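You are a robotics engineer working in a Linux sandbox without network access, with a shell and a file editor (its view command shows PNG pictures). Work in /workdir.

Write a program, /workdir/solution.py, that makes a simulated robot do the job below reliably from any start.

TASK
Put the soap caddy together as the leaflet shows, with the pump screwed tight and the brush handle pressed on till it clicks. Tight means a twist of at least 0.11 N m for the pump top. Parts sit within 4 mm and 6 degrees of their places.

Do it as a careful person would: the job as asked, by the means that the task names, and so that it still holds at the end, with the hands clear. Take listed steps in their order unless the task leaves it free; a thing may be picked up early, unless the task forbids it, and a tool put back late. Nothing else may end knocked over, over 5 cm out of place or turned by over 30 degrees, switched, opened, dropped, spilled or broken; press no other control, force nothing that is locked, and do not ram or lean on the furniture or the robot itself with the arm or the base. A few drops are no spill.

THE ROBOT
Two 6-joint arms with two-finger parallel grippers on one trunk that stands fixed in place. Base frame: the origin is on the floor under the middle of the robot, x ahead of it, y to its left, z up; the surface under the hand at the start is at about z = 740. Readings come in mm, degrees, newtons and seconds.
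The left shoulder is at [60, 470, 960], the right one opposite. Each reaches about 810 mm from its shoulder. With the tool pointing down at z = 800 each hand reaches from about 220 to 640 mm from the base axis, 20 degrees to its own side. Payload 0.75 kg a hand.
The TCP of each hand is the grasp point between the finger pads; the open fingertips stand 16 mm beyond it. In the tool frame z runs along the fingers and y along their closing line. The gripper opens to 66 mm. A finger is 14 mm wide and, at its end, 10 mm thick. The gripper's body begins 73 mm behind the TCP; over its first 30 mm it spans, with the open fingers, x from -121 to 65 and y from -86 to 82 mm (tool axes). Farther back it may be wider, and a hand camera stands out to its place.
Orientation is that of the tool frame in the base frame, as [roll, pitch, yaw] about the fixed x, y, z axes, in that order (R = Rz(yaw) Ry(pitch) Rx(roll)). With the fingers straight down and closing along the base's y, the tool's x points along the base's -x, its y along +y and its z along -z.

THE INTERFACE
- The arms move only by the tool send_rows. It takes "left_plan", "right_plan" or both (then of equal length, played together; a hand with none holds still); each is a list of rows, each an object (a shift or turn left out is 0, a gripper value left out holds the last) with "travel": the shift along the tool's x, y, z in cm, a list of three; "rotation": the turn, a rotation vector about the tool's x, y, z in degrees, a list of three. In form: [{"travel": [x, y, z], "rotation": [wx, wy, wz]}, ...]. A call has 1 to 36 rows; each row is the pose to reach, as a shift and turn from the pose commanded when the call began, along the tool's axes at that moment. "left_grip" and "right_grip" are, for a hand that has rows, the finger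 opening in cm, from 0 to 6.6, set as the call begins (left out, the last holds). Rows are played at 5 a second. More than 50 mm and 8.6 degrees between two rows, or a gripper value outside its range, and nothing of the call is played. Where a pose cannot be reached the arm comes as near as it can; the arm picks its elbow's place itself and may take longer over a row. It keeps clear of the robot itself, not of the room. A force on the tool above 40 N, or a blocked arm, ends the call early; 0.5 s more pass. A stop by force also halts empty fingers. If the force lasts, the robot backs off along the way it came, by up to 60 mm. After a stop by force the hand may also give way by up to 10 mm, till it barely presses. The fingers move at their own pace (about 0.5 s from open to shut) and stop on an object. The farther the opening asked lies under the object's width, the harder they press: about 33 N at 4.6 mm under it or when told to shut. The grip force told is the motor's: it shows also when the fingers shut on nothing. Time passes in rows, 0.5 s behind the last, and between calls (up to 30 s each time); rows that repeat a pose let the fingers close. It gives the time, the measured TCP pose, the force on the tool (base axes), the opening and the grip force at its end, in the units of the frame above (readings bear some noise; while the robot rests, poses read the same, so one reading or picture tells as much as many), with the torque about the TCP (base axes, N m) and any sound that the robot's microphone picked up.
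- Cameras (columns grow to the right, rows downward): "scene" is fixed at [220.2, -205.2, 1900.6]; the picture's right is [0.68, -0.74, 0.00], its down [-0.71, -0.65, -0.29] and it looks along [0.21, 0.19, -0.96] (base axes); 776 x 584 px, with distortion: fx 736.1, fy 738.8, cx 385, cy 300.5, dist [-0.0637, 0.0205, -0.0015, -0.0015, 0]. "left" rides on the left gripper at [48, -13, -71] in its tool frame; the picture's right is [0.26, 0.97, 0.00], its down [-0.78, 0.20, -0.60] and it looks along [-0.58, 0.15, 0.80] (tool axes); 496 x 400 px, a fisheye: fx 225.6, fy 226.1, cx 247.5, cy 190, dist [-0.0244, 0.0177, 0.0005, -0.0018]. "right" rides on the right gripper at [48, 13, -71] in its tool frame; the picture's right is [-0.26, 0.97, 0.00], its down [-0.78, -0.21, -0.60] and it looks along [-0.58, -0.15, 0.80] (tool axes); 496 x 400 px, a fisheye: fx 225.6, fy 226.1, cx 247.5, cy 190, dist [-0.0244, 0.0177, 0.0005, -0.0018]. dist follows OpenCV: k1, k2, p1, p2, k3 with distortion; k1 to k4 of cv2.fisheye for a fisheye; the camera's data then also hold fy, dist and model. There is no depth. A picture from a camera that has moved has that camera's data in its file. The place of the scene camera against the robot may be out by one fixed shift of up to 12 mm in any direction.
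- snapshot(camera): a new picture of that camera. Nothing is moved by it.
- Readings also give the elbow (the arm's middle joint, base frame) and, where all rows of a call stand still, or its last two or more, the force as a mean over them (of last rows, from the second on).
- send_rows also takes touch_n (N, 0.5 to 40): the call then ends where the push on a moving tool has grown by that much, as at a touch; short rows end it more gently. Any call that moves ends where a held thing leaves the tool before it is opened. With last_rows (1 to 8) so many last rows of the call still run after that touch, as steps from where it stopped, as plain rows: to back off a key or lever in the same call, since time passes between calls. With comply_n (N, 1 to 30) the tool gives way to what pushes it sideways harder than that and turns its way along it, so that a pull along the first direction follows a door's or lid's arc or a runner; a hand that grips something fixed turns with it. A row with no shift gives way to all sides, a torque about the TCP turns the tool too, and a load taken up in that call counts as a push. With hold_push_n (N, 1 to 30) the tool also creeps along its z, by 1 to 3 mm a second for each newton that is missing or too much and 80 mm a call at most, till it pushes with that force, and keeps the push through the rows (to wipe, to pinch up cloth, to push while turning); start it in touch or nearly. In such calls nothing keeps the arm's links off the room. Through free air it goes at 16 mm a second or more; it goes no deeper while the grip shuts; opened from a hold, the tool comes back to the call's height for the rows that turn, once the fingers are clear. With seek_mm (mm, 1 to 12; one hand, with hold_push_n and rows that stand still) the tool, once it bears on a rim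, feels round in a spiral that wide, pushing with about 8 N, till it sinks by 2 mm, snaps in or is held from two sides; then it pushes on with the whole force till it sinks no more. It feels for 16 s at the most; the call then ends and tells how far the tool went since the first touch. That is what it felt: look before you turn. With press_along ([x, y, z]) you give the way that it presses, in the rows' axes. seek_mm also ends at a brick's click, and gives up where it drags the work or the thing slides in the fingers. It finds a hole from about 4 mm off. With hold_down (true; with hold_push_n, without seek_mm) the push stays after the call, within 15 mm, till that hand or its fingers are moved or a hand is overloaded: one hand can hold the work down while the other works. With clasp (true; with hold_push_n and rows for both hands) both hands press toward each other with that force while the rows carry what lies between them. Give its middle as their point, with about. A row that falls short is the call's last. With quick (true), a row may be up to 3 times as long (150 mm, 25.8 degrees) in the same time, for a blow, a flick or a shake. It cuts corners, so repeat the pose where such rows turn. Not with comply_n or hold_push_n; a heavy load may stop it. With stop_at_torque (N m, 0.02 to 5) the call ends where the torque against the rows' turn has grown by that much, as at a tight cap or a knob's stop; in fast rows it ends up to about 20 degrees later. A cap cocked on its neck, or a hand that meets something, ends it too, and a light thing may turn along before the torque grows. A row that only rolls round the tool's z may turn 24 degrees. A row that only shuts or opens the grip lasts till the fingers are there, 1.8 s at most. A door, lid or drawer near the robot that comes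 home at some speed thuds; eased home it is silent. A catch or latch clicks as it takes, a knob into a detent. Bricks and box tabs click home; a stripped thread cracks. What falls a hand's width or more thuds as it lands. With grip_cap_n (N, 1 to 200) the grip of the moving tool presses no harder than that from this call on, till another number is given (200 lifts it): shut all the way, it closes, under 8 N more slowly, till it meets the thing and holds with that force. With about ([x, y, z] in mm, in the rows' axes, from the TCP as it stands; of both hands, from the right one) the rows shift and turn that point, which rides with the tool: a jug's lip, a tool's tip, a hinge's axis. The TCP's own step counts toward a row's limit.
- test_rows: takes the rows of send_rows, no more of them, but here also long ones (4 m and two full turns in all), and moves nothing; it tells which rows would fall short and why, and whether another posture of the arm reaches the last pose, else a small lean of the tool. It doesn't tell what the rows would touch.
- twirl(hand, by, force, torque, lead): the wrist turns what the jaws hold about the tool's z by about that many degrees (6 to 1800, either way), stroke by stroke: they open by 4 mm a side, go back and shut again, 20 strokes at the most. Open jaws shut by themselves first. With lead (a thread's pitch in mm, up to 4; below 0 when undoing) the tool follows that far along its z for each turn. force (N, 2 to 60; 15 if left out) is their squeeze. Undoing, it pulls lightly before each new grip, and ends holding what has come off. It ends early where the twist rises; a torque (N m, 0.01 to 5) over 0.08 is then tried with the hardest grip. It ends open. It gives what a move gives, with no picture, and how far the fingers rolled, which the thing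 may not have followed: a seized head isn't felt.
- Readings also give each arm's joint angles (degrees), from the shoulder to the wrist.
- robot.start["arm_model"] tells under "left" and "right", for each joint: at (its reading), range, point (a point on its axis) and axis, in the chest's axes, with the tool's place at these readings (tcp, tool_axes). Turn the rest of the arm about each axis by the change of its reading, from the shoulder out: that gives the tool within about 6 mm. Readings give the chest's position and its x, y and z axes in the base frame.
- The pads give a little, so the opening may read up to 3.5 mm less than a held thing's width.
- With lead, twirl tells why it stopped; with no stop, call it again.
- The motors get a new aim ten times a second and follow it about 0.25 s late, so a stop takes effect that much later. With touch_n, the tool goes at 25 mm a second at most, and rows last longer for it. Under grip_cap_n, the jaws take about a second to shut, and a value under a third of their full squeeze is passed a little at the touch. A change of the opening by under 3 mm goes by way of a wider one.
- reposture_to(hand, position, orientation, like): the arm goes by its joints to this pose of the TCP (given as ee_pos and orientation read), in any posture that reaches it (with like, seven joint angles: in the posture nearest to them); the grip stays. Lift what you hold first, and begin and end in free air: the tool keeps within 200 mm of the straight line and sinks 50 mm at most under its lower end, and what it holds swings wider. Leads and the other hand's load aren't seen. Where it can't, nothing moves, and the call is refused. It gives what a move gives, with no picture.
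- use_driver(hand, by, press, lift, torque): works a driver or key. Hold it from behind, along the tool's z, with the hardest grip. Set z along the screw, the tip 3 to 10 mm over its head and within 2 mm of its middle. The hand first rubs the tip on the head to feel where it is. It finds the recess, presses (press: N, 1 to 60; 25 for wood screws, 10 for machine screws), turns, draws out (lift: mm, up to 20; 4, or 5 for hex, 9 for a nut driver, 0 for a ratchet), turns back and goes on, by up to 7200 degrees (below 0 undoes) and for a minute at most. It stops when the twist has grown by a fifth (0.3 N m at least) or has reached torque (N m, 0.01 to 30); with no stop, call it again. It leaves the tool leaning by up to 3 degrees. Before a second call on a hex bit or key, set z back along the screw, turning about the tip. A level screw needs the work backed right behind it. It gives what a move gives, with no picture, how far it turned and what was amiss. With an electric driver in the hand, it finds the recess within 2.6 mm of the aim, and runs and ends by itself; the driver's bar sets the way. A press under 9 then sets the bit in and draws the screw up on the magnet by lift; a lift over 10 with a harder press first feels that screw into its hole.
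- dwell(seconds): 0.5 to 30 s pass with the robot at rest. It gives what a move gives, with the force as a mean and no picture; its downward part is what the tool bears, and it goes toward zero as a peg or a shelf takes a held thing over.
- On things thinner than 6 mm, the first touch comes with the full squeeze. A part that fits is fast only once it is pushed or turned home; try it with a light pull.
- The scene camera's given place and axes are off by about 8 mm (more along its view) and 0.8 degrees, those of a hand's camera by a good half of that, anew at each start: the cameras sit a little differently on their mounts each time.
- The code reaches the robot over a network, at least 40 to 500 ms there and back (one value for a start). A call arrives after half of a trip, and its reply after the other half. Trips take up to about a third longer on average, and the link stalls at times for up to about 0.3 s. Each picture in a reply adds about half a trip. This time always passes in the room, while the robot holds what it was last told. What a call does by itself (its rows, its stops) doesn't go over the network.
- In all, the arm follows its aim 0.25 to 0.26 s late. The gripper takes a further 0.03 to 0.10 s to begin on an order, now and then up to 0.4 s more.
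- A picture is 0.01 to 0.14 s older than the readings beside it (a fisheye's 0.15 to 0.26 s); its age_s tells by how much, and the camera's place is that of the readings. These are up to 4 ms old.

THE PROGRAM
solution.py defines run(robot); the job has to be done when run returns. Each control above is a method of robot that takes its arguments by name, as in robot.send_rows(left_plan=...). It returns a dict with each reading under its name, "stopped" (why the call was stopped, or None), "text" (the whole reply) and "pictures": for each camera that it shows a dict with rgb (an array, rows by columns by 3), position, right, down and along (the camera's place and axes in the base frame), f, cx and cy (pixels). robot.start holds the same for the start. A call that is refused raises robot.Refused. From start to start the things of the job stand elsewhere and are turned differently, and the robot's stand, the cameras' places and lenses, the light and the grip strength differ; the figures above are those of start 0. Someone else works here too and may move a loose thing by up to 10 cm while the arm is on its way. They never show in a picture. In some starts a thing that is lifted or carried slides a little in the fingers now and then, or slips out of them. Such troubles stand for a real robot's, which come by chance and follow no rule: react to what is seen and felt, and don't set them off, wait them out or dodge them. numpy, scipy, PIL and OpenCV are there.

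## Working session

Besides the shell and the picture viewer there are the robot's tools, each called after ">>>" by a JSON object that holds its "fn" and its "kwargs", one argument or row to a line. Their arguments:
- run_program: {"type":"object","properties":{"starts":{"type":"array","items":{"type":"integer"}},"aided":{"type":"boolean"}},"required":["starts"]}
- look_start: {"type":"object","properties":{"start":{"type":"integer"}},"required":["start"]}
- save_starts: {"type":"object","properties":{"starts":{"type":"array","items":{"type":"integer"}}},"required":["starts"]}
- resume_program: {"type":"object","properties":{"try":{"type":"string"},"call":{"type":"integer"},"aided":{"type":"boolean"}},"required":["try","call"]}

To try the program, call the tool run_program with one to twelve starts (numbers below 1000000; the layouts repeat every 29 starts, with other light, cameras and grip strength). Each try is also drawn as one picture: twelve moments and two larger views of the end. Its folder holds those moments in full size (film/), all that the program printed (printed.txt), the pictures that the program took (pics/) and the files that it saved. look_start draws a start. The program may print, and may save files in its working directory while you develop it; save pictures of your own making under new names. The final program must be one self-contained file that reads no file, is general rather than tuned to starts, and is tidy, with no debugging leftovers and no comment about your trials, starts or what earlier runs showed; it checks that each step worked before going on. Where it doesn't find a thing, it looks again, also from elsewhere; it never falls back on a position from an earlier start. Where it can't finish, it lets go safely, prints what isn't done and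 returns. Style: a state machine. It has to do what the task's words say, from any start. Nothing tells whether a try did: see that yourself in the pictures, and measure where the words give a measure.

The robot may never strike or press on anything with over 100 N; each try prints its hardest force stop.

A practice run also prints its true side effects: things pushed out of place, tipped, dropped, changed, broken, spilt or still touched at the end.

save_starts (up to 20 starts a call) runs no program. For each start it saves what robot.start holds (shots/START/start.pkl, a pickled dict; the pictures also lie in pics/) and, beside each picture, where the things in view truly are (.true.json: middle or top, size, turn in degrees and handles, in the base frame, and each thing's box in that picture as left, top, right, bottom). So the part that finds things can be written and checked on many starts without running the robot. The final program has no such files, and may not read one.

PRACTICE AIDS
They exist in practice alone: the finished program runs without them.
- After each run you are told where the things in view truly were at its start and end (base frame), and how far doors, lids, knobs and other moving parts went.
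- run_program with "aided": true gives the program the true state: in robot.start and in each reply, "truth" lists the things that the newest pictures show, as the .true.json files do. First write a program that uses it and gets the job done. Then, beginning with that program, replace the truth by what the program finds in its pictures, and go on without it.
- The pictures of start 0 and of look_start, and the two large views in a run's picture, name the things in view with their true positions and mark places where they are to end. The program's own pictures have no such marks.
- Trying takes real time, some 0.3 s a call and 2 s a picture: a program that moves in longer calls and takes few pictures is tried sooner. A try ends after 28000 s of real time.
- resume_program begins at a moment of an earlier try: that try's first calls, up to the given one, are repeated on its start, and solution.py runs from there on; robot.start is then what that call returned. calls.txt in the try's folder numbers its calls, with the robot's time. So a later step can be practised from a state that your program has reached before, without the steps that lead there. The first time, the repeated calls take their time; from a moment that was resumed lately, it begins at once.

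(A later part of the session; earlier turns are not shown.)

```bash
cd /workdir; sed -n 292,364p src/h_job.py; cat src/g_arm.py
```

```text
                q = None if q is None or world.holder[name] in HANDS else self.planner.raised(hand, q, height)
                if q is None or clearance(arm_things(hand, q, WIDE)[:3], self.planner.obstacles(), 10) < 10:
                    continue
                rig.travel(hand, q, WIDE)
            elif distance == STANDOFF:
                rig.travel(hand, q, grip.opening)
            else:
                rig.line(hand, M)
            rig.look([hand], name)
            if unlike(name, planned, world.where(name)) > 15:
                print(f"The {name} has moved.")
                return self.choose
        return self.grip

    def grip(self):
        """Closes the fingers on the part; a hand that held it out lets go."""
        rig, world, name, hand, grip = self.rig, self.world, self.name, self.hand, self.leg.grip
        M, holder = self.grip_pose(), world.holder[name]
        rig.arrive(hand, backed(M, sunk(name, grip) + 4), FINGERTIP, M[:3, 2], 1.0)
        over_table = apply(M, finger_shape(grip.opening).corners)[:, 2].min() - TABLE
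        rig.line(hand, shifted(M, -(over_table + 1.5) * UP) if over_table < 3 else M, 6, touching=True)
        if grip.width == 0:
            return self.drag
        width = rig.fingers(hand, 0)
        print("  width", width, "of", grip.width, between(M, world.where(hand)))  # DEV
        if not max(EMPTY, grip.width - 5) < width < grip.width + 3:
            raise Trouble(f"the fingers missed the {name}")
        off = apply(inv(M), apply(world.where(hand), FINGERTIP))[1] * M[:3, 1]
        self.origin, self.clicks = shifted(world.where(name), off), rig.clicks
        world.put(name, self.origin, hand, [1.5, 0.7, 1.5, 1.5, 2, 1.5])
        rig.friction[hand].drift(0.15)
        if holder in HANDS:
            rig.withdraw(holder, world.opening[holder] + 13)
            self.origin = None
        elif holder == "stand":
            world.loosen(holder, [2, 2, 0.3, 0.3, 0.3, 2])
        return self.centre if self.clicked() else self.lift

    def drag(self):
        """Slides the part over the table under the fingertips."""
        rig, world, name, hand = self.rig, self.world, self.name, self.hand
        start, end = world.where(hand), self.over(self.leg.place.seat, 0)
        rig.press(hand, shifted(start, -UP), DRAG_PUSH, FINGERTIP)
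        rig.line(hand, end, 6, touching=True, pushes=DRAG_PUSH)
        world.put(name, self.leg.place.seat, None, [15, 15, 0.2, 0.2, 0.2, 8])
        rig.withdraw(hand, self.leg.grip.opening)
        return self.check

    def lift(self):
        """Lifts the part clear and looks how it hangs in the fingers."""
        rig, world, name, hand = self.rig, self.world, self.name, self.hand
        if self.origin is not None:
            rig.line(hand, shifted(world.where(hand), self.planner.rise(name) * UP), 8)
        self.look_at_load(hand)
        if world.held(hand) != name:
            return self.choose
        grip = self.held_grip()
        print("  slid", between(inv(self.leg.grip.tool), inv(grip.tool)), "sunk", sunk(name, grip), sunk(name, self.leg.grip))  # DEV
        if self.origin is not None and sunk(name, grip) < min(8, sunk(name, self.leg.grip) - 4):
            print(f"The {name} has slid to the fingertips.")
            return self.put_back
        return self.choose if self.has_slid() else self.carry

    def put_back(self):
        """Sets the part down as it stood or, if the arm doesn't reach so, as it hangs."""
        if self.rig.within_reach(self.hand, self.over(self.origin, 0)) is None:
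            self.let_go(self.hand, here=True)
            return self.choose
        self.rig.line(self.hand, self.over(self.origin, 0), 6, touching=True)
        self.leg = self.leg._replace(place=Place(None, self.origin))
        return self.release

    def carry(self):
from f_plan import *
# ---------------------------------------------------------------- moving and looking

STIFFNESS = np.array([3.5, 3.8, 3.8, 3.2, 3.8, 0.19])  # of the joints, N m a degree
RUN_UP = np.array([0.5, 0.6, 0.7, 0.7, 0.7, 0.7])
EMPTY, FIRM = 1.5, 5.0  # fingers that hold something are wider apart and press harder than this


class Trouble(Exception):
    """Something didn't go as planned."""


def tool_read(reading, hand):
    R = Rotation.from_euler("xyz", reading[f"{hand}_orientation"], degrees=True).as_matrix()
    return pose(reading[f"{hand}_ee_pos"] + SHOULDER[hand] - SHOULDER_READ[hand], R)


def joints_read(reading, hand):
    """An arm's joint angles; the tool's pose tells them more finely than their own reading."""
    q = np.array(reading[f"{hand}_joint angles"])[[0, 1, 3, 4, 5, 6]] * JOINT_SIGN[hand]
    fine = inverse(hand, tool_read(reading, hand), q)
    return fine if fine is not None and np.abs(fine - q).max() < 0.3 else q


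def dead_band(hand, q):
    """The middle and the half width of the range in which each joint rests off its command."""
    elbow, wrist, M = arm_links(hand, q)
    out, fore = rot_z(q[0])[:, 0], rot_z(q[0]) @ rot_y(q[1] + q[2]) @ rot_z(q[3])
    upper, lower, tool = (elbow - SHOULDER[hand]) @ out / 300, (wrist - elbow) @ out / 300, M[:3, 2] @ out
    load, weight = 0.6 * upper + 0.4 * lower + 0.1 * tool, np.cross(UP, M[:3, 2])
    middle = np.array([0, 1.55 * load, 0.38 * (lower + 0.25 * tool), 0.6 * weight @ fore[:, 2], 0.23 * weight @ fore[:, 1], 0])
    return middle, np.array([0.17, 0.1 + 0.9 * abs(load), 0.37, 0.2, 0.2, 0.16])


class Friction:
    """Learns by how much an arm's dead bands are shifted and widened, from where its joints come to rest."""

    def __init__(self, hand):
        self.hand = hand
        self.x, self.P = np.r_[np.zeros(6), np.ones(6)], np.diag([0.3] * 6 + [0.2] * 6) ** 2

    def band(self, q):
        middle, half = dead_band(self.hand, q)
        return middle + self.x[:6], half * self.x[6:]

    def drift(self, sigma):
        self.P[:6, :6] += np.diag(sigma * np.array([0.6, 1, 1, 1, 1, 1])) ** 2

    def learn(self, q, command, way):
        """Takes in a posture that the joints slid into, each in its way (0 for one that didn't)."""
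        middle, half = self.band(q)
        slid = way != 0
        H = np.c_[np.eye(6), -np.diag(way * dead_band(self.hand, q)[1])][slid]
        scatter = np.linalg.pinv(jacobian(self.hand, q, forward(self.hand, q)[:3, 3]), 0.01) * ([0.35] * 3 + [0.12] * 3)
        spread = H @ self.P @ H.T + (scatter @ scatter.T + 0.06**2 * np.eye(6))[np.ix_(slid, slid)]
        miss = (q - command - middle + way * half)[slid]
        if slid.any() and np.minimum(np.abs(miss), np.abs(miss + self.x[:6][slid])).max() < 1.5:
            gain = self.P @ H.T @ np.linalg.inv(spread)
            self.x, self.P = self.x + gain @ miss, self.P - gain @ H @ self.P


def eased(points, hand, pace):
    """Rows along a path of joint angles: at most pace mm a row, starting and ending gently."""
    points = np.vstack([np.linspace(a, b, 2 + int(np.abs(b - a).max() / 3)) for a, b in zip(points, points[1:])])
    poses = [forward(hand, q) for q in points]
    steps = [between(a, b) for a, b in zip(poses, poses[1:])]
    length = np.r_[0, np.cumsum([max(norm(d[:3]), 4.2 * norm(d[3:]), 3.5 * np.abs(b - a).max(), 1e-6)
                                 for d, a, b in zip(steps, points, points[1:])])]
    marks = [0.0]
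    while marks[-1] < length[-1] - 0.01:
        left = length[-1] - marks[-1]
        marks.append(marks[-1] + min(pace, 6 + marks[-1], 1.0 + 0.5 * left, left))
    return np.column_stack([np.interp(marks[1:] or marks, length, c) for c in points.T])


class Rig:
    """Moves the arms to true poses, leading each joint by its friction, and feeds what is read and seen to the estimate."""

    def __init__(self, robot):
        self.robot, self.world = robot, World(robot.start["pictures"]["scene"])
        self.planner = Planner(self.world)
        self.friction = {hand: Friction(hand) for hand in HANDS}
        self.clicks = 0
        self.take(robot.start)
        self.command = {hand: self.world.q[hand] - dead_band(hand, self.world.q[hand])[0] for hand in HANDS}

    def take(self, reading):
        self.reading = reading
        self.clicks += any(sound in str(reading.get("heard")) for sound in ("snap", "click"))
        for hand in HANDS:
            self.world.read(hand, joints_read(reading, hand), reading[f"{hand}_gripper_width"])

    def send(self, hand, commands, **options):
        """Plays rows of commanded joint angles."""
        rows = []
        for a, b in zip([self.command[hand], *commands], commands):
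            d = between(forward(hand, a), forward(hand, b))
            rows += list(np.linspace(a, b, 2 + int(max(norm(d[:3]) / 48, norm(d[3:]) / 8.3)))[1:])
        for first in range(0, len(rows), 36):
            back = inv(forward(hand, self.command[hand]))
            steps = [back @ forward(hand, q) for q in rows[first:first + 36]]
            plan = [{"travel": (D[:3, 3] / 10).tolist(), "rotation": to_vector(D[:3, :3]).tolist()} for D in steps]
            try:
                self.take(self.robot.send_rows(**{f"{hand}_plan": plan}, **options))
            except self.robot.Refused as refusal:
                raise Trouble(f"the {hand} arm's move was refused: {refusal}") from refusal
            stopped, short = self.reading["stopped"], "out of reach" in self.reading["text"]
            self.command[hand] = rows[first:first + 36][-1]
            if stopped or short or np.abs(self.world.q[hand] - self.command[hand]).max() > 8:
                self.command[hand] = self.world.q[hand] - (0 if stopped else self.friction[hand].band(self.world.q[hand])[0])
                self.friction[hand].drift(0.5)
                raise Trouble(f"the {hand} arm " + (f"stopped: {stopped}" if stopped else "fell short"))
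            if self.world.held(hand) and not self.gripping(hand):
                raise Trouble(f"the {self.world.held(hand)} has left the fingers")

    def play(self, hand, postures, touching=False, pushes=0.0, at_point=FINGERTIP, **options):
        """Goes through postures (true joint angles), one a row. A joint that has hardly to move is left to stick.

        pushes are the newtons with which a point of the tool is to bear down in each row.
        """
        friction, start = self.friction[hand], self.world.q[hand]
        at, way, run, commands = start.copy(), np.zeros(6), np.zeros(6), []
        for true, push in zip(postures, np.broadcast_to(pushes, len(postures))):
            q = true - self.world.joint_error(hand)
            step = q - at
            onward = step * way > 0
            going = onward | (np.abs(step) > 0.12)
            run[going] = (onward * run + np.abs(step))[going]
            way[going], at[going] = np.sign(step)[going], q[going]
            middle, half = friction.band(q)
            torque = -push * np.degrees(jacobian(hand, true, apply(forward(hand, true), at_point))[2]) / 1000
            commands.append(at - middle + way * half + torque / STIFFNESS)
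        self.send(hand, commands, **options)
        friction.drift(np.clip(0.01 * np.abs(at - start).max(), 0.02, 0.25))
        self.note = self.world.q[hand] - at, way * (run > 0.4)  # DEV
        if not touching:
            friction.learn(self.world.q[hand], commands[-1], way * (run > 0.4))

    def within_reach(self, hand, M):
        """The posture for a pose, or None if a joint would have to go to its very end, and farther than it is."""
        now = self.world.joints(hand)
        q = inverse(hand, M, now)
        low, high = np.minimum(JOINT_MIN - [5, 5, 10, 5, 5, 5], now - 1.5), np.maximum(JOINT_MAX + 5, now + 1.5)
        return None if q is None or (q < low).any() or (q > high).any() else q

    def posture(self, hand, M):
        q = self.within_reach(hand, M)
        if q is None:
            raise Trouble(f"the {hand} arm doesn't reach")
        return q

    def line(self, hand, M, pace=12, **options):
        """Moves the tool straight to a pose."""
        start = self.world.where(hand)
        d = between(start, M)
        way = [self.posture(hand, start @ nudge(f * d)) for f in np.linspace(0, 1, 2 + int(norm(d[:3]) / 12))]
        self.play(hand, eased(way, hand, pace), **options)

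    def press(self, hand, M, force, point):
        """Takes the tool to a pose where it is in touch, and lets a point of it (in its frame) bear down with a force."""
        postures = eased([self.world.joints(hand), self.posture(hand, M)], hand, 4)
        pushes = np.r_[np.zeros(len(postures)), np.linspace(0, force, 2 + int(force / 4))[1:], force, force]
        self.play(hand, postures[np.minimum(np.arange(len(pushes)), len(postures) - 1)], True, pushes, point)

    def arrive(self, hand, M, point, along, within, tries=3):
        """Brings the tool to a pose from which it will go along a direction, till a point (in its frame) is within so many mm.

        A joint at rest jumps when it breaks free, so all of them take a short run-up, as much along that direction as may be.
        """
        q = self.posture(hand, M)
        J = jacobian(hand, q, apply(M, point))
        sideways = I3 - np.outer(along, along)
        ahead = np.linalg.pinv(J, 0.01) @ np.r_[6 * along, 0, 0, 0]
        runs = [np.where(np.abs(ahead) > 0.2, np.sign(ahead), signs) * np.maximum(np.abs(ahead), RUN_UP)
                for signs in itertools.product(SIDES, repeat=6)]
        run = min(runs, key=lambda r: norm(sideways @ J[:3] @ r) - 0.5 * along @ J[:3] @ r)
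        for passable in [0] * tries + [4.5, 4.5, 6]:
            now = self.world.where(hand)
            miss = apply(now, point) - apply(M, point)
            there = norm(sideways @ miss) < within and abs(miss @ along) < 1 + within and norm(between(now, M)[3:]) < 0.3 + 0.2 * within
            if there or norm(miss) < passable:
                return
            start = eased([self.world.joints(hand), q - run], hand, 10)
            self.play(hand, np.r_[start[:max(1, len(start) - 3)], [q - f * run for f in (1, 1, 0.6, 0.3, 0.13, 0.04, 0)]])
            print("    arrive", apply(self.world.where(hand), point) - apply(M, point), self.note[0] * 10)  # DEV
        self.friction[hand] = Friction(hand)
        raise Trouble(f"the {hand} arm is held up")

    def follow(self, hand, way, opening=None):
        self.play(hand, eased([self.world.joints(hand), *way], hand, 30), **({} if opening is None else {f"{hand}_grip": opening / 10}))

    def travel(self, hand, q, opening=None):
        """Takes an arm to a posture by a clear way; the other arm makes room if it has to and can."""
        if q is None:
            raise Trouble(f"the {hand} arm doesn't reach")
        way = self.planner.route(hand, q, opening)
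        if way is None and not self.world.held(other(hand)) and not self.parked(other(hand)):
            for arm in (other(hand), hand, other(hand)):
                if not self.parked(other(hand)):
                    self.make_room(arm)
            way = self.planner.route(hand, q, opening)
        if way is None and self.world.held(hand):
            way = self.planner.route(hand, q, opening, over_table=False)
        if way is None:
            raise Trouble(f"the {hand} arm has no clear way")
        self.follow(hand, way, opening)

    def make_room(self, hand):
        """Parks an arm if it has a clear way."""
        way = None if self.parked(hand) else self.planner.route(hand, self.planner.home[hand])
        if way:
            self.follow(hand, way)

    def gripping(self, hand):
        return self.world.opening[hand] > EMPTY and self.reading[f"{hand}_grip_force"] > FIRM

    def parked(self, hand):
        return np.abs(self.world.joints(hand) - self.planner.home[hand]).max() < 5

    def park(self, *hands):
        for hand in hands:
            if not self.parked(hand) and not self.world.held(hand):
                self.travel(hand, self.planner.home[hand])

    def withdraw(self, hand, opening, distance=STANDOFF):
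        """Opens the fingers and draws them straight back, as far as the arm goes."""
        self.relax(hand)
        self.fingers(hand, opening)
        ends = [backed(self.world.where(hand), f * distance) for f in (1, 0.75, 0.5, 0.25)]
        ends = [M for M in ends if self.within_reach(hand, M) is not None]
        if ends:
            self.line(hand, min(ends, key=lambda M: strain(inverse(hand, M)) == np.inf), 8)

    def relax(self, hand):
        """Lets an arm stop pushing."""
        self.play(hand, np.array([self.world.joints(hand)]), touching=True)

    def fingers(self, hand, opening, **options):
        self.send(hand, [self.command[hand]], **{f"{hand}_grip": float(min(opening, WIDE)) / 10}, **options)
        return self.world.opening[hand]

    def views(self, *cameras):
        pictures = [self.robot.snapshot(camera=camera)["pictures"][camera] for camera in cameras]
        return [self.world.view(camera, cam) for camera, cam in zip(cameras, pictures)]

    def observe(self, views, *names, beside=()):
        """Refines the estimate with pictures, by the named parts and those beside them first, and gives the parts that were seen.

        A named part that should show but doesn't fit is searched for; if that fails, it is lost.
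        """
        world = self.world
        seen, fits = world.look_all(views, (*beside, *names))
        for name in names:
            shares = fits.get(name)
            if shares and (min(shares) < SURE_FIT if world.holder[name] in (*HANDS, "bottle") else name not in seen):
                if not world.regain(views, name):
                    world.lost.append(name)
                    raise Trouble(f"the {name} isn't where it should be")
                seen.add(name)
        if "pump" in names and world.holder["pump"] == "bottle":
            world.aim_nozzle(views)
        return seen

    def look(self, cameras, *names, beside=()):
        return self.observe(self.views(*cameras), *names, beside=beside)

    def take_viewpoint(self, hand, subjects, point, keep_off, shun):
        """Takes a hand to the best viewpoint that it has a clear way to, and adds it to shun. Gives whether there was one."""
        for _ in range(3):
            q = self.planner.viewpoint(hand, subjects, point, keep_off, shun)
            if q is None:
                break
            shun.append(q)
            way = self.planner.route(hand, q, WIDE)
            if way:
                self.follow(hand, way, WIDE)
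                return True
        return False

    def look_around(self, name, M, shun):
        """Pictures of a part at a pose by the free hands, from postures unlike those in shun."""
        middle, cameras, keep_off = apply(M, SHAPES[name].middle), [], [(SHAPES[name], M)]
        near, far = sorted(HANDS, key=lambda hand: norm(SHOULDER[hand] - middle))
        if not self.world.held(far):
            self.make_room(far)
        for hand in (near, far):
            if not self.world.held(hand) and self.take_viewpoint(hand, keep_off[-1:], middle, keep_off, shun):
                cameras.append(hand)
            if hand in cameras or self.world.held(hand):
                keep_off = self.planner.moving(hand, self.world.joints(hand)) + keep_off
        return self.views(*cameras)
```

```bash
cd /workdir; ls runs/048_start1019; grep -v -E '^    arrive' runs/048_start1019/trace.txt | cut -c1-220 | tail -70
```

```text
calls.txt
ck
film
film.png
first_view.pkl
log.pkl
pics
printed.txt
solution.py
trace.txt
477 watch rail t=1236 real=2609
478 insert rail t=1244 real=2620
   look 479 right 2.1s rail 0.95/1 dish 0.96/0 frame 0.87/1 pump 0.48/0 p1 0.88/3
   look 480 left 1.7s dish 0.96/2 rail 0.96/2 frame 0.88/0 stand 0.89/3
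   look 483 right 1.9s rail 0.94/0 dish 0.97/0 frame 0.91/0 p2 0.98/2 p1 0.90/6
   look 484 left 2.8s dish 0.96/2 rail 0.94/2 frame 0.87/1 stand 0.84/2
  hover [ 0.8  0.8 30.3  0.1  0.3 -0.1] [0.3 0.2 0.3 0.1 0.1 0.1]
  settled [ 0.3  0.1 28.5 -0.1 -0.1  0. ]
  lowered 12.0 [-0.2 -0.5 11.9  0.  -0.   0.2]
  lowered 0.0 [ 0.2 -0.2  0.4  0.  -0.   0.1]
488 press rail t=1262 real=2657
   look 490 right 1.8s rail 0.92/0 dish 1.00/0 frame 0.93/1 p2 0.96/0 p1 0.89/3
   look 491 left 1.9s dish 0.96/1 rail 0.92/1 frame 0.87/0 stand 0.89/0
  pressed [-0.1  0.3  0.2  0.   0.2  0.1] [-0.6, -0.6, 10.4] 1
491 release rail t=1265 real=2669
495 check rail t=1273 real=2679
   look 496 right 1.0s dish 0.98/0 rail 0.95/1 frame 0.95/1 p1 0.90/2
   look 497 left 1.2s dish 0.96/0 rail 0.94/1 frame 0.87/0 stand 0.87/0
  placed rail [-0.1  0.2  0.2 -0.1  0.2 -0.1]
497 choose rail t=1273 real=2684
497 inspect rail t=1273 real=2684
   look 501 right 1.9s frame 0.76/1 rail 0.97/1 pump 0.89/0 p2 0.91/2 bottle 0.67/1 handle 0.74/0 p1 1.00/1 dish 0.97/2
   look 502 left 1.9s frame 0.74/1 pump 0.90/5 rail 0.99/1 bottle 0.44/0 p1 0.29/1 handle 0.58/0 p2 - dish 0.86/0 stand 0.91/0
   look 502 left 2.3s frame 0.75/1 pump 0.91/4 rail 0.97/0 bottle 0.49/0 p1 0.31/1 handle 0.60/0 p2 - dish 0.87/0 stand 0.90/0
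   look 501 right 3.1s frame 0.76/1 rail 0.95/1 pump 0.88/1 p2 0.93/2 bottle 0.64/1 handle 0.75/0 p1 0.98/2 dish 0.96/3
   adopt bottle [0.56] [ 0.1  0.  -0.  -0.   0.  -0. ]
   adopt bottle [0.56, 0.28, 0.33, 0.38, 0.26, 0.55] [ 0.1  0.  -0.  -0.   0.  -0. ]
   adopt bottle [0.56] [ 0.1  0.  -0.  -0.   0.  -0. ]
In inspect: the bottle isn't where it should be
502 recover rail t=1298 real=2731
506 choose rail t=1318 real=2745
506 seek rail t=1318 real=2745
In seek: the right arm stopped: stopped in row 31 (right hand): the force on the tool passed its limit at 42 N (the readings are from after the stop); the comma
511 recover bottle t=1346 real=2776
515 choose bottle t=1352 real=2781
515 seek bottle t=1352 real=2781
   look 519 right 1.1s frame 0.70/1 dish 0.89/2 rail 0.85/5 stand 0.77/0 p1 0.86/3 p2 0.92/2 handle 0.69/1
   adopt bottle [0.34, 0.69, 0.51, 0.49, 0.42, 0.48] [-0.5  1.8 18.3 -0.   0.3 45.6]
   look 522 right 0.6s frame 0.74/1 dish 0.94/3 rail 0.95/1 p1 0.95/2
   look 523 left 0.8s dish 0.98/0 frame 0.80/3 stand 0.85/1 rail 0.95/0 p1 0.48/1
   adopt bottle [0.82, 0.0, 0.46, 0.45, 0.79, 0.64] [-1.4 -0.8  2.   0.3  0.5 -0.1]
523 choose bottle t=1407 real=2850
523 inspect bottle t=1407 real=2850
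   look 527 right 1.4s frame 0.88/1 pump 0.56/1 rail 0.97/1 p2 0.96/1 p1 0.95/1 bottle 0.76/1 handle 0.74/1 dish 0.91/1 grid 0.92/1
   look 528 left 1.2s frame 0.66/1 pump 0.77/0 rail 0.98/0 bottle 0.56/0 p1 0.41/1 p2 - handle - dish 0.85/3 stand 0.89/0
   look 528 left 1.2s frame 0.67/1 pump 0.78/0 rail 0.99/0 bottle 0.58/0 p1 0.44/1 p2 - handle - dish 0.84/1 stand 0.89/0
   look 527 right 1.4s frame 0.91/1 pump 0.56/0 rail 0.97/1 p2 0.96/2 p1 0.95/1 bottle 0.72/0 handle 0.77/1 dish 0.93/1 grid 0.91/0
   adopt pump [0.64] [0. 0. 0. 0. 0. 0.]
   adopt pump [0.65, 0.83, 0.83, 0.78, 0.75] [  1.3  -1.    1.   -1.2   0.1 105.8]
   nozzle 0 0.85 0.85
  inspect -17.579423888646602 [2.4 0.  0. ] {'grid': array([-0.9,  0.8, -0.2, -0. , -0. , -0.2]), 'frame': array([-0. , -1.2, -0.7, -0.3,  0.1,  0. ]), 'partition 1': array([ 0.9, -0. ,  0.4,  0.4,  0.4, -0.2]), 'partiti
528 choose bottle t=1431 real=2879
528 wind pump t=1431 real=2879
   look 531 right 1.3s pump 0.85/1 frame 0.86/2 dish 0.94/0 rail 0.98/1 p2 0.91/0 handle 0.65/1 bottle 0.66/1 grid 0.95/1
   nozzle 0 0.93 0.93
531 face pump t=1450 real=2894
  face -17.696640053702552 [ 2.5 -0.3 -0. ]
   look 540 right 1.4s pump 0.86/1 frame 0.74/0 rail 0.93/0 p2 0.92/0 dish 0.95/0 p1 0.88/1 handle 0.63/1 bottle 0.71/1
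   nozzle 0 0.93 0.93
  face -1.0881400985276173 [ 0.4  0.1 -0. ]
540 choose pump t=1467 real=2908
540 inspect pump t=1467 real=2908
   look 543 right 1.3s frame 0.66/1 pump 0.84/1 rail 0.93/0 p2 0.91/0 handle 0.67/1 bottle 0.70/1 p1 0.98/0 dish 0.93/0
   look 544 left 1.4s rail 0.92/1 frame 0.84/2 pump 0.83/3 bottle 0.71/3 p2 0.90/2 handle 0.73/1 p1 0.60/1 dish 0.91/1
   look 544 left 1.3s rail 0.92/1 frame 0.85/1 pump 0.84/3 bottle 0.70/3 p2 0.91/2 handle 0.72/0 p1 0.78/1 dish 0.91/1
   look 543 right 1.3s frame 0.66/0 pump 0.83/5 rail 0.92/1 p2 0.92/0 handle 0.65/1 bottle 0.74/1 p1 0.97/1 dish 0.92/1
   nozzle 0 0.71 0.71
  inspect -0.6214010333289508 [-0.1 -0.4 -0. ] {'grid': array([-0.9,  0.8, -0.3, -0. , -0. , -0.2]), 'frame': array([-0.3, -0.9, -0.7, -0.1,  0.2, -0.2]), 'partition 1': array([0.4, 0.1, 0.3, 0.2, 0.9, 0.2]), 'partition 
544 finish pump t=1482 real=2929
The soap caddy is together.
```

```bash
cd /workdir; cat src/e_world.py
```

```text
from d_view import *
# ---------------------------------------------------------------- the estimate of the world

MOUNT = {"left": pose((48.0, -12.7, -70.0), from_vector((-31.15, -23.96, 72.45))),
         "right": pose((48.0, 12.8, -70.5), from_vector((-25.68, -33.37, 100.82)))}
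# Independent causes of error in an arm's six joints and in its shoulder's place. The wrist is off by some degrees,
# but the fingertips only by some millimetres.
ARM_ERRORS = np.r_[[[-1.05, 0, 0, 3.7, 0, 0, 0, -3.7, 0], [0, 0, 0, 0, 2.2, 0, 7.1, 0, 0]], np.diag([0.3, 0.4, 0.45, 0.5, 0.5, 2.8, 2, 2, 2])]
JOINT_PLAY = np.array([0.2, 0.2, 0.25, 0.35, 0.35, 0.35])
PADS = pose(8 * UP)
PICTURE_ERROR = np.diag([0.08, 0.08, 0.08, 0.05, 0.05, 0.05]) ** 2
SURE_FIT, GOOD_FIT, FAIR_FIT = 0.75, 0.66, 0.58  # shares of a part's edges that the picture bears out

# How each part lies on the table: its poses at yaw 0, the yaws worth trying, and the doubt in its height and lean.
FLAT = (0.2, 0.2)
ANY_YAW, HALF_TURN = range(0, 360, 10), range(0, 180, 10)
RESTS = {"leaflet": ([I4], range(-105, -74, 3), (4.0, 1.5)), "dish": ([I4], ANY_YAW, FLAT), "frame": ([I4], HALF_TURN, FLAT),
         "grid": ([I4], HALF_TURN, FLAT), "stand": ([I4], ANY_YAW, FLAT),
         "bottle": ([I4], [0], FLAT), "handle": ([I4], [0], FLAT), "head": ([I4], [0], FLAT),
         "rail": ([pose((0, 0, 4.0), rot_x(-87.9))], ANY_YAW, (0.7, 0.7)),
         "pump": ([pose((0, 0, 26.0), rot_y(98) @ rot_z(a)) for a in (-13, 193)], ANY_YAW, (5.0, 12.0))}
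PARTITIONS = ("partition 1", "partition 2")
RESTS.update(dict.fromkeys(PARTITIONS, ([pose((0, 0, 2.5), rot_y(90 * u)) for u in SIDES], HALF_TURN, FLAT)))
REVERSIBLE = ("grid", "frame", *PARTITIONS)
PLACED = (*REVERSIBLE, "bottle", "pump", "head", "handle", "rail")


def resting(name, rest, xy, yaw):
    """The pose of a part that lies on the table in this way with its middle over xy."""
    M = pose((0, 0, TABLE), rot_z(yaw)) @ rest
    return shifted(M, [*(xy - apply(M, SHAPES[name].middle)[:2]), 0])


def upright(name, M):
    """The same pose, but the right way up if the part is alike at both ends."""
    middle = SHAPES[name].middle
    return M @ pose(middle, rot_x(180)) @ pose(-middle) if M[2, 2] < 0 and name in REVERSIBLE else M


def unlike(name, A, B):
    """How far the surface of a part at one pose strays from that at another."""
    return SHAPES[name].distances(apply(inv(B) @ A, SHAPES[name].skin[:, :3])).max()


def distinct(name, poses, count):
    """The first so many of a part's poses that differ from each other."""
    found = []
    for M in poses:
        if len(found) < count and all(unlike(name, M, N) > 6 for N in found):
            found.append(M)
    return found


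def spun(M, point, angles):
    """Pose M turned about the vertical through a point, by each of the angles."""
    return [pose(point, rot_z(a)) @ shifted(M, -point) for a in angles]


def camera_pose(cam):
    return pose(cam["position"], Rotation.from_matrix(np.column_stack([cam[k] for k in ("right", "down", "along")])).as_matrix())


class World:
    """A Kalman filter over the errors of both arms, of the cameras' mounts and of the parts' poses.

    Each part's pose is kept against its holder: the table (None), a hand or another part.
    """

    def __init__(self, scene):
        keys = ["scene"] + [(hand, k) for hand in HANDS for k in ("joints", "shoulder", "play", "mount")] + list(SHAPES)
        ends = np.cumsum([3 if key[-1] == "shoulder" else 6 for key in keys])
        self.block = dict(zip(keys, np.split(np.arange(ends[-1]), ends[:-1])))
        self.x, self.P = np.zeros(ends[-1]), np.zeros((ends[-1], ends[-1]))
        self.scene = camera_pose(scene)
        self.base, self.holder, self.q, self.opening, self.lost = {}, {}, {}, {}, []
        self.forget("scene", [8, 8, 12, 0.7, 0.7, 0.7])
        for hand in HANDS:
            k = np.r_[self.block[hand, "joints"], self.block[hand, "shoulder"]]
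            self.P[np.ix_(k, k)] = ARM_ERRORS.T @ ARM_ERRORS
            self.forget((hand, "play"), JOINT_PLAY)
            self.forget((hand, "mount"), [3.8, 3.0, 4.5, 0.3, 0.25, 0.3])
        self.gain = {camera: np.ones(3) for camera in ("scene", *HANDS)}
        self.random = np.random.default_rng(0)

    # -- bookkeeping

    @property
    def x(self):
        return self._x

    @x.setter
    def x(self, x):
        self._x = x
        SHOULDER.update({hand: SHOULDER_READ[hand] + x[self.block[hand, "shoulder"]] for hand in HANDS})

    def forget(self, key, sigma):
        k = self.block[key]
        self.x[k], self.P[k], self.P[:, k] = 0, 0, 0
        self.loosen(key, sigma)

    def loosen(self, key, sigma):
        """Adds doubt. A part turns about its middle or, in a hand, about the pads."""
        J = np.diag(np.array(sigma, float))
        if self.holder.get(key) in HANDS:
            J[:3, 3:] = np.radians(np.cross(J[3:, 3:], apply(inv(PADS) @ self.base[key], SHAPES[key].middle))).T
        self.P[np.ix_(self.block[key], self.block[key])] += J @ J.T

    def put(self, name, M, holder, sigma):
        """Sets a part's pose (given in the base frame); sigma is its doubt along and about the holder's axes."""
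        self.base[name], self.holder[name] = M if holder is None else inv(self.where(holder)) @ M, holder
        self.forget(name, sigma)
        self.lost = [n for n in self.lost if n != name]
        for partition, slot in zip(PARTITIONS, STAND_SLOTS):
            if name == "stand" and partition not in self.base:
                self.put(partition, M @ slot, name, [0.5, 1, 0.2, 0.5, 1.5, 1])

    def lose(self, name):
        """Enters a part as lost near where it was last."""
        self.put(name, self.where(name), None, [5] * 6)
        self.lost.append(name)

    def expect(self, name, M, sigma):
        """Takes in that a part lies at a pose in its holder's frame, within sigma."""
        k, middle, now = self.block[name], SHAPES[name].middle, inv(self.where(self.holder[name])) @ self.where(name)
        gain = self.P[:, k] @ np.linalg.inv(self.P[np.ix_(k, k)] + np.diag(sigma) ** 2)
        self.x = self.x + gain @ np.r_[apply(M, middle) - apply(now, middle), to_vector(M[:3, :3] @ now[:3, :3].T)]
        self.P = self.P - gain @ self.P[k]

    def saved(self):
        return [v.copy() for v in (self.x, self.P, self.base, self.holder, self.lost)]

    def restore(self, saved):
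        self.x, self.P, self.base, self.holder, self.lost = (v.copy() for v in saved)

    def swap(self, a, b):
        """Exchanges the names of two like parts."""
        order = np.arange(len(self.x))
        order[self.block[a]], order[self.block[b]] = self.block[b], self.block[a]
        self.x, self.P = self.x[order], self.P[np.ix_(order, order)]
        for table in (self.base, self.holder):
            table[a], table[b] = table[b], table[a]

    def read(self, hand, q, opening):
        """Takes an arm's readings; the play in its joints is known the less the farther they have moved."""
        if hand in self.q:
            moved = np.abs(q - self.q[hand])
            keep = np.exp(-(moved + 0.2 * moved.max()) / 40)
            k = self.block[hand, "play"]
            self.x[k] *= keep
            self.P[k] *= keep[:, None]
            self.P[:, k] *= keep
            self.loosen((hand, "play"), JOINT_PLAY * np.sqrt(1 - keep**2))
        self.q[hand], self.opening[hand] = q, opening

    def joint_error(self, hand, x=None):
        x = self.x if x is None else x
        return x[self.block[hand, "joints"]] + x[self.block[hand, "play"]]

    def joints(self, hand, x=None):
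        """An arm's true joint angles."""
        return self.q[hand] + self.joint_error(hand, x)

    def where(self, name, x=None):
        """The pose of a part or of a hand's tool."""
        x = self.x if x is None else x
        if name in HANDS:
            return shifted(forward(name, self.joints(name, x)), (x - self.x)[self.block[name, "shoulder"]])
        d, M, middle = x[self.block[name]], self.base[name], SHAPES[name].middle
        R = from_vector(d[3:]) @ M[:3, :3]
        M = pose(apply(M, middle) + d[:3] - R @ middle, R)
        return M if self.holder[name] is None else self.where(self.holder[name], x) @ M

    def mount(self, hand, x=None):
        d = (self.x if x is None else x)[self.block[hand, "mount"]]
        return pose(MOUNT[hand][:3, 3] + d[:3], from_vector(d[3:]) @ MOUNT[hand][:3, :3])

    def eye(self, camera, x=None):
        if camera == "scene":
            return self.scene @ nudge((self.x if x is None else x)[self.block["scene"]])
        return self.where(camera, x) @ self.mount(camera, x)

    def shape(self, name):
        return finger_shape(round(4 * self.opening[name]) / 4) if name in HANDS else SHAPES[name]

    def riders(self, name):
        """All parts that move with this part or hand."""
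        direct = [n for n in self.base if self.holder[n] == name]
        return direct + [n for d in direct for n in self.riders(d)]

    def held(self, hand):
        return next(iter(self.riders(hand)), None)

    def root(self, name):
        """The hand, or the part on the table, that carries a part."""
        return self.root(self.holder[name]) if self.holder.get(name) else name

    def known(self):
        """The parts that aren't lost."""
        gone = self.lost + [n for name in self.lost for n in self.riders(name)]
        return [n for n in self.base if n not in gone]

    def parts(self, without=(), x=None):
        """Shape and pose of the parts."""
        return [(SHAPES[n], self.where(n, x)) for n in self.known() if n not in without]

    def arm(self, hand, x=None):
        things = arm_things(hand, self.joints(hand, x), self.opening[hand])
        return [(shape, shifted(M, (self.where(hand, x) - things[0][1])[:3, 3])) for shape, M in things]

    def scenery(self, camera, without=(), x=None):
        """All that can get into a camera's view."""
        return self.parts(without, x) + self.arms_in_view(camera, x)

    def arms_in_view(self, camera, x=None):
        return [thing for hand in HANDS for thing in self.arm(hand, x)[:1 if hand == camera else 4]]

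    def causes(self, name):
        """The blocks of the state that a pose depends on."""
        if name is None:
            return []
        if name in HANDS:
            return [(name, "joints"), (name, "shoulder"), (name, "play")]
        return [name] + (self.causes(self.holder[name]) if name != "scene" else [])

    def linearised(self, function, keys, x):
        """A pose that depends on the state, and its rates of change in its own axes."""
        M, H = function(x), np.zeros((6, len(x)))
        back = inv(M)
        for i in np.concatenate([self.block[k] for k in set(keys)]):
            y = x.copy()
            y[i] += 1e-3
            D = (back @ function(y) - I4) / 1e-3
            H[:, i] = np.r_[D[:3, 3], np.degrees([D[2, 1], D[0, 2], D[1, 0]])]
        return M, H

    def seen_from(self, camera, name, x):
        """The pose of a thing's middle in a camera's frame, linearised."""
        keys = self.causes(name) + self.causes(camera) + ([(camera, "mount")] if camera in HANDS else [])
        middle = pose(self.shape(name).middle)
        return self.linearised(lambda y: inv(self.eye(camera, y)) @ self.where(name, y) @ middle, keys, x)

    def doubt(self, name, point, other):
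        """The covariance of a point of one thing, and of its turn, against another thing, in the first one's axes."""
        keys = self.causes(name) + self.causes(other)
        H = self.linearised(lambda y: inv(self.where(other, y)) @ self.where(name, y) @ pose(point), keys, self.x)[1]
        return H @ self.P @ H.T

    # -- looking

    def view(self, camera, cam):
        view = View(camera, cam, self.eye(camera), self.arms_in_view(camera), self.gain[camera])
        self.gain[camera] = view.gain
        return view

    def edges(self, view, name, x, reach):
        back = inv(self.eye(view.camera, x))
        things = [(shape, back @ M) for shape, M in self.scenery(view.camera, x=x)]
        return Edges(view, self.shape(name), back @ self.where(name, x), things, reach)

    def fit(self, view, name, guess=None):
        """Fits a thing's edges in a picture, from the estimate or from a guess at its pose.

        Gives the share of its edges that were met, their length in pixels, and the state and covariance that follow.
        """
        x = self.x
        M, H = self.seen_from(view.camera, name, x)
        cloud = H @ self.P @ H.T + PICTURE_ERROR
        if guess is not None:
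            aim = inv(self.eye(view.camera)) @ guess @ pose(self.shape(name).middle)
            share = np.linalg.inv(cloud + np.diag([2.0, 2, 2, 3, 3, 3]) ** 2)
            x, cloud = x + self.P @ H.T @ share @ between(M, aim), cloud - cloud @ share @ cloud
        for turn in range(3):
            M, H = self.seen_from(view.camera, name, x)
            spread, mean = H @ self.P @ H.T + PICTURE_ERROR, H @ (self.x - x)
            moves, blurs, reach = np.zeros((1, 6)), (1.0, 0.7, 0.5, 0.4), 4
            if turn == 0:
                rates = self.edges(view, name, x, 1).rates
                if len(rates) < 8:
                    return 0.0, 0.0, self.x, self.P
                wide = np.sqrt(np.percentile(np.einsum("ni,ij,nj->n", rates, cloud, rates), 80))
                reach = np.clip(3 * wide, 4, 30)
            edges = self.edges(view, name, x, reach)
            if edges.count < 8:
                return 0.0, 0.0, self.x, self.P
            if turn == 0 and wide > 0.6:
                blur = np.clip(wide / 3, 0.8, 3.5)
                moves = self.random.multivariate_normal(np.zeros(6), 1.3 * cloud, int(np.clip(150 * wide, 100, 1200)), method="eigh")
                moves = np.r_[moves[np.argsort(-edges.worth(moves, blur))[:15]], np.zeros((1, 6))]
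                blurs = np.geomspace(blur, 0.5, 7)
            trust = 1 / 12 if turn == 0 else 1 / (12 + edges.length.sum() / 20)
            moves, information = edges.settle(moves, mean, spread, blurs, trust)
            strain = np.einsum("ki,ij,kj->k", moves - mean, np.linalg.inv(spread), moves - mean)
            k = np.argmax(edges.worth(moves, 0.5) - strain / 2)
            x = self.x + self.P @ H.T @ np.linalg.solve(spread, moves[k] - mean)
        information = information[k]
        link = self.P @ H.T
        P = self.P - link @ np.linalg.solve(np.eye(6) + information @ spread, information) @ link.T
        self.last = (edges, moves[k], strain[k])  # DEV
        return edges.share(moves[k]), edges.length.sum(), x, (P + P.T) / 2

    def find_fingers(self, view):
        """Learns how a hand's camera sits from the dark outline of the fingers. Gives whether they fitted."""
        hand, k = view.camera, self.block[view.camera, "mount"]
        points, along, _ = self.shape(hand).samples(np.zeros(3))
        back = inv(self.mount(hand))
        uv = project(view.cam, apply(back, points))
        normal = unit(project(view.cam, apply(back, points + 0.01 * along)) - uv)[:, ::-1] * [-1, 1]
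< truncated lines 308-327 >
...H = self.seen_from(view.camera, name, self.x)[1]
        guess, on_table = None, self.holder[name] is None
        if on_table and np.percentile(np.einsum("ni,ij,nj->n", rates, H @ self.P @ H.T, rates), 80) > 7**2:
            middle = apply(self.where(name), SHAPES[name].middle)
            score, guess = self.search(view, name, spun(self.where(name), middle, (-6, -3, 0, 3, 6)), 60)[0]
            if score < 0.25:
                return 0.0
        if on_table:
            height, lean = RESTS[name][2]
            self.loosen(name, [0.3, 0.3, height / 20, lean / 10, lean / 10, 0.2])
        share, length, x, P = self.fit(view, name, guess)
        self.note = f"{name} {share:.2f}/{self.last[2]:.0f}" if length else ""  # DEV
        if share >= GOOD_FIT and length > 40:
            self.x, self.P = x, P
        return share * (length > 40)

    def shows(self, view, name):
        """Whether enough of a part should be in a picture to tell if it is there."""
        return self.edges(view, name, self.x, 1).telling.sum() > (60 if view.camera == "scene" else 130)

    def look(self, view, first=()):
        """Refines all parts that show well in a picture, the largest first. Gives how well each of them fitted."""
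        size = {n: self.edges(view, n, self.x, 1).length.sum() for n in self.known() if n != "leaflet"}
        order = sorted((n for n in size if size[n] > 150 or n in first), key=lambda n: (n not in first, -size[n]))
        self.notes = []  # DEV
        shares = {}
        for name in order:
            self.note = name + " -"  # DEV
            shares[name] = self.refine(view, name)
            self.notes.append(self.note)  # DEV
        view.eye = self.eye(view.camera)
        return shares

    def look_all(self, views, names):
        """Looks at all pictures. A fit to wrong edges spoils those after it, so if a named part fits ill the other order is tried too.

        Gives the parts that were seen, and for each named part how well it fitted in the pictures that should show it.
        """
        before, results = self.saved(), []
        for order in (views, views[::-1])[:len(views)]:
            self.restore(before)
            looks = {view: self.look(view, names) for view in order}
            named = {name: [looks[view].get(name, 0) for view in views if self.shows(view, name)] for name in names}
            seen = {name for look in looks.values() for name in look if look[name] >= GOOD_FIT}
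            results.append((np.mean(sum(named.values(), []) or [0]), self.saved(), seen, named))
            if min(sum(named.values(), [1])) > 0.85:
                break
        _, state, seen, named = max(results, key=lambda result: result[0], default=(0, before, set(), {}))
        self.restore(state)
        return seen, named

    def colour_match(self, view, name):
        """How well a picture's colours suit a part, at points spread over what is in sight of it."""
        eye, M = self.eye(view.camera), self.where(name)
        points = apply(M, SHAPES[name].skin[:, :3])
        rays = unit(points - eye[:3, 3])
        far, what = cast_all([(SHAPES[name], M)], eye[:3, 3], rays)
        uv, seen = in_sight(view.cam, apply(inv(eye), points))
        seen &= far < cast_all(self.scenery(view.camera, [name]), eye[:3, 3], rays)[0]
        col, row = np.rint(uv[seen]).astype(int).T
        return view.like[row, col, what[seen]]

    def credible(self, views, name):
        """Whether a loose part rests on something, and where a hand's camera has it in sight and sees its colours."""
        M, views = self.where(name), [view for view in views if view.camera in HANDS]
        lowest = apply(M, SHAPES[name].corners)[:, 2].min() - TABLE
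        rests = -8 < lowest < 6 or lowest > 0 and clearance([(SHAPES[name], M)], self.parts([name] + self.riders(name)), 6) < 6
        return rests and sum(self.edges(view, name, self.x, 1).telling.sum() for view in views) > 60 \
            and np.concatenate([self.colour_match(view, name) for view in views]).mean() > 0.35

    def agreement(self, views, name):
        """The share of a part's edges that the pictures bear out, all in all."""
        shares, lengths = np.array([self.fit(view, name)[:2] for view in views]).T
        return shares @ lengths**0.5 / (np.sum(lengths**0.5) + 0.5)

    # -- searching

    def search(self, view, name, poses, radius, cell=2.0):
        """The poses, each moved over the table to where the colours of the part and its riders suit best."""
        group = [name] + self.riders(name)
        shapes = [(SHAPES[n], inv(self.where(name)) @ self.where(n)) for n in group]
        return view.search(self.eye(view.camera), shapes, self.scenery(view.camera, group), poses, radius, cell)

    def find(self, view, name, spots, radius, least=FAIR_FIT):
        """Searches for a part that rests on the table near one of the spots, and keeps it if it is found."""
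        rests, yaws, (height, lean) = RESTS[name]
        before, sigma = self.saved(), [25, 25, height, lean, lean, 10]
        self.put(name, I4, None, sigma)
        rough = [self.search(view, name, [resting(name, r, xy, a) for a in yaws], radius, 3.0)[0] for xy in spots for r in rests]
        rough = [M for score, M in sorted(rough, key=lambda f: -f[0])[:4] if score > 0.15]
        trials = []
        for M, flip in itertools.product(rough, (0, 180) if name in ("dish", "stand") else (0,)):
            middle = apply(M, SHAPES[name].middle)
            score, M = self.search(view, name, spun(M, middle, flip + np.arange(-9, 10, 3) if len(yaws) > 1 else [0]), 14)[0]
            if score > 0.2 and not any(norm(between(M, t[2])) < 5 for t in trials):
                self.put(name, M, None, sigma)
                share, length, x, P = self.fit(view, name, M)
                trials.append((score + share * (length > 30), share, M, x, P))
        self.trials = sorted([t[:2] for t in trials])[::-1]  # DEV
        best = max(trials, key=lambda t: t[0], default=None)
        if best is None or best[0] < 1.08 or best[1] < least:
            self.restore(before)
            return False
        self.base[name], self.x, self.P = best[2:]
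        self.loosen(name, [2, 2, height / 2, lean / 1.5, lean / 1.5, 2])
        return True

    def sighted(self, view, name, spots):
        """The pose in which a part seems to rest on the table, in a list that is empty if it doesn't show."""
        before = self.saved()
        poses = [self.where(name)] if self.find(view, name, spots, 95) else []
        self.restore(before)
        return poses

    def strayed(self, views, name):
        """The likeliest poses of a part that has slid between the fingers, or of the pump that has turned or tipped on its bottle."""
        M, holder = self.where(name), self.holder[name]
        if holder in HANDS:
            plane, turns, reach = self.where(holder) @ PADS @ pose(R=rot_x(90)), [rot_z(a) for a in both_ways(42, 3)], 36
        else:
            plane, turns, reach = M @ pose(COLLAR_RIM * UP), [rot_z(a) for a in range(0, 360, 5)], 6
            turns += [from_vector(lean * rot_z(a)[:, 0]) for a in range(0, 360, 20) for lean in (10, 20)]
        poses = [plane @ pose(R=R) @ inv(plane) @ M for R in turns]
        shifts = np.array([plane[:3, :2] @ xy for xy in itertools.product(both_ways(reach, 2), repeat=2) if np.hypot(*xy) < reach + 1])
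        scores = sum(view.outline_match(SHAPES[name], poses, shifts, self.parts([name] + self.riders(name))) for view in views)
        best = zip(*np.unravel_index(np.argsort(-scores, axis=None)[:300], scores.shape))
        return distinct(name, (shifted(poses[i], shifts[j]) for i, j in best), 4)

    def aim_nozzle(self, views):
        """Turns the pump about its axis if the pictures show its nozzle better there; its round body says nothing about that."""
        M = self.where("pump")
        others, poses = self.parts(["pump"]) + [(PUMP_BODY, M)], [M @ pose(R=rot_z(a)) for a in range(0, 360, 3)]
        best = poses[sum(view.outline_match(NOZZLE, poses, np.zeros((1, 3)), others) for view in views).argmax()]

        def share(view, N):
            back = inv(view.eye)
            edges = Edges(view, NOZZLE, back @ N, [(shape, back @ T) for shape, T in others + view.arms + [(NOZZLE, N)]], 3)
            return edges.share(np.zeros(6)) if edges.count > 8 else 0.5

        now, then = (np.mean([share(view, N) for view in views]) for N in (M, best))
        print("   nozzle", round(between(M, best)[5]), round(now, 2), round(then, 2))  # DEV
        if abs(between(M, best)[5]) > 5 and then > max(now + 0.15, GOOD_FIT):
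            self.put("pump", best, "bottle", [0.5, 0.5, 0.7, 0.7, 0.7, 3])
            for view in views:
                self.refine(view, "pump")

    def hunt(self, views, name, low, high, cell):
        """The likeliest poses of a lost part, in any attitude, within a box: where the pictures agree on its colours."""
        skin, others = SHAPES[name].skin, self.parts([name] + self.riders(name))
        materials, kind = np.unique(skin[:, 3].astype(int), return_inverse=True)
        grid = np.stack(np.meshgrid(*(np.arange(a, b, cell) for a, b in zip(low, high)), indexing="ij"), -1)
        votes, seen = zip(*(view.evidence(grid.reshape(-1, 3), materials, others) for view in views))
        field = ((sum(votes) - 0.2) / (sum(seen)[:, None] + 0.5)).astype(np.float32).reshape(*grid.shape[:3], -1)
        field = np.pad(field, [(1, 1)] * 3 + [(0, 0)], constant_values=-1)
        soft = gaussian_filter(np.maximum(field, 0), [4 / cell] * 3 + [0], mode="constant") + 0.1 * field

        def score(field, middles, turns):
            cells = (middles[:, None] + (skin[:, :3] - SHAPES[name].middle) @ turns.transpose(0, 2, 1) - low) / cell + 1.5
            return field[(*np.moveaxis(np.clip(cells.astype(int), 0, np.array(field.shape[:3]) - 1), -1, 0), kind)].mean(1)

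        count, random = 3000, self.random
        level = np.array([1, 1, 1] if name in PLACED else [0, 0, 1])
        weight = np.maximum(soft[1:-1, 1:-1, 1:-1].max(3).ravel(), 0).astype(float) ** 2 + 1e-12
        angles = random.uniform(0, 360, (count, 3))
        angles[::2, :2] = np.round(angles[::2, :2] / 90) * 90
        turns = Rotation.from_euler("xyz", angles * level, degrees=True).as_matrix()
        on_skin = skin[random.integers(len(skin), size=count), :3] - SHAPES[name].middle
        middles = grid.reshape(-1, 3)[random.choice(len(weight), count, p=weight / weight.sum())] - np.einsum("nij,nj->ni", turns, on_skin)
        for step, size in enumerate(np.geomspace(14, 1.0, 9)):
            stage = soft if step < 6 else field
            scores = score(stage, middles, turns)
            keep = np.argsort(-scores)[:max(60, count >> step)]
            middles, turns, scores = middles[keep], turns[keep], scores[keep]
            for _ in range(5 + 5 * step):
                shift, turn = random.normal(0, size, (2, len(keep), 3)) * random.uniform(0, 1, (2, len(keep), 1))
                turned = Rotation.from_rotvec(turn * level * 1.3 / SHAPES[name].radius).as_matrix() @ turns
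                tried = score(stage, middles + shift, turned)
                better = tried > scores
                middles[better], turns[better], scores[better] = (middles + shift)[better], turned[better], tried[better]
        return distinct(name, [upright(name, pose(middles[k], turns[k]) @ pose(-SHAPES[name].middle)) for k in np.argsort(-scores)], 5)

    def leads(self, views, name, spots):
        """The spots of a grid over the table, the most promising first: where a lost part's main colour shows, then what is hidden."""
        points, others = spots.reshape(-1, 3), self.parts([name] + self.riders(name))
        material = np.bincount(SHAPES[name].skin[:, 3].astype(int)).argmax()
        votes, seen = zip(*(view.evidence(points, [material], others) for view in views))
        above = points.mean(0) + 9000 * UP
        covered = cast_all(others, above, unit(points - above))[0] < norm(points - above) + 6
        promise = gaussian_filter(np.where(covered, -1, (sum(votes)[:, 0] - 0.2) / (sum(seen) + 0.5)).reshape(spots.shape[:2]), 2).ravel()
        while promise.max() > -1:
            best = points[promise.argmax()]
            promise[norm(points - best) < 70] = -1
            yield best

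    def adopt(self, views, name, poses, holder, sigma, least):
        """Fits a part in the pictures from each of the poses, and keeps the best if that share of its edges is met."""
        before = self.saved()
        best = least, before
        self.trials = []  # DEV
        for M in poses:
            self.restore(before)
            self.put(name, M, holder, sigma)
            for view in views:
                share, _, x, P = self.fit(view, name)
                if share > 0.45:
                    self.x, self.P = x, P
            share = self.agreement(views, name) * (holder is not None or self.credible(views, name))
            self.trials.append(round(float(share), 2))  # DEV
            if share > best[0]:
                best = share, self.saved()
        self.restore(best[1])
        print("   adopt", name, self.trials, name in self.base and between(poses[0], self.where(name)))  # DEV
        return best[1] is not before

    def search_around(self, views, name, M, least):
        """Searches for a part in any attitude around a pose. Gives whether it was found."""
        middle, reach = apply(M, SHAPES[name].middle)[:2], SHAPES[name].radius + 70
        poses = self.hunt(views, name, np.r_[middle - reach, TABLE], np.r_[middle + reach, TABLE + 175], 4)
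        poses += [N for view in views if view.camera in HANDS for N in self.sighted(view, name, [middle])]
        return self.adopt(views, name, [M] + poses, None, [4, 4, 4, 6, 6, 6], least)

    def regain(self, views, name):
        """Searches around for a part that doesn't fit where it was. Gives whether it was found."""
        M, holder, root = self.where(name), self.holder[name], self.root(name)
        if holder in (*HANDS, "bottle"):
            sigma, now = [2, 1.5, 2, 4, 4, 4], self.agreement(views, name)
            found = self.adopt(views[::-1], name, [M], holder, sigma, max(now + 0.05, 0.85)) \
                or self.adopt(views, name, [M] + self.strayed(views, name), holder, sigma, max(now + 0.08, GOOD_FIT)) or now > FAIR_FIT
            if found or holder in HANDS:
                return found
        if holder is None and any(self.find(view, name, [apply(M, SHAPES[name].middle)[:2]], 130, 0.75) for view in views):
            return True
        if holder and root in self.known() and all(self.refine(view, root) < GOOD_FIT for view in views) and self.regain(views, root):
            M = self.where(name)
        return self.adopt(views, name, [M], holder, [3] * 6, 0.75) or len(views) > 1 and self.search_around(views, name, M, SURE_FIT) \
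            or self.adopt(views, name, [M], holder, [3] * 6, FAIR_FIT)
```

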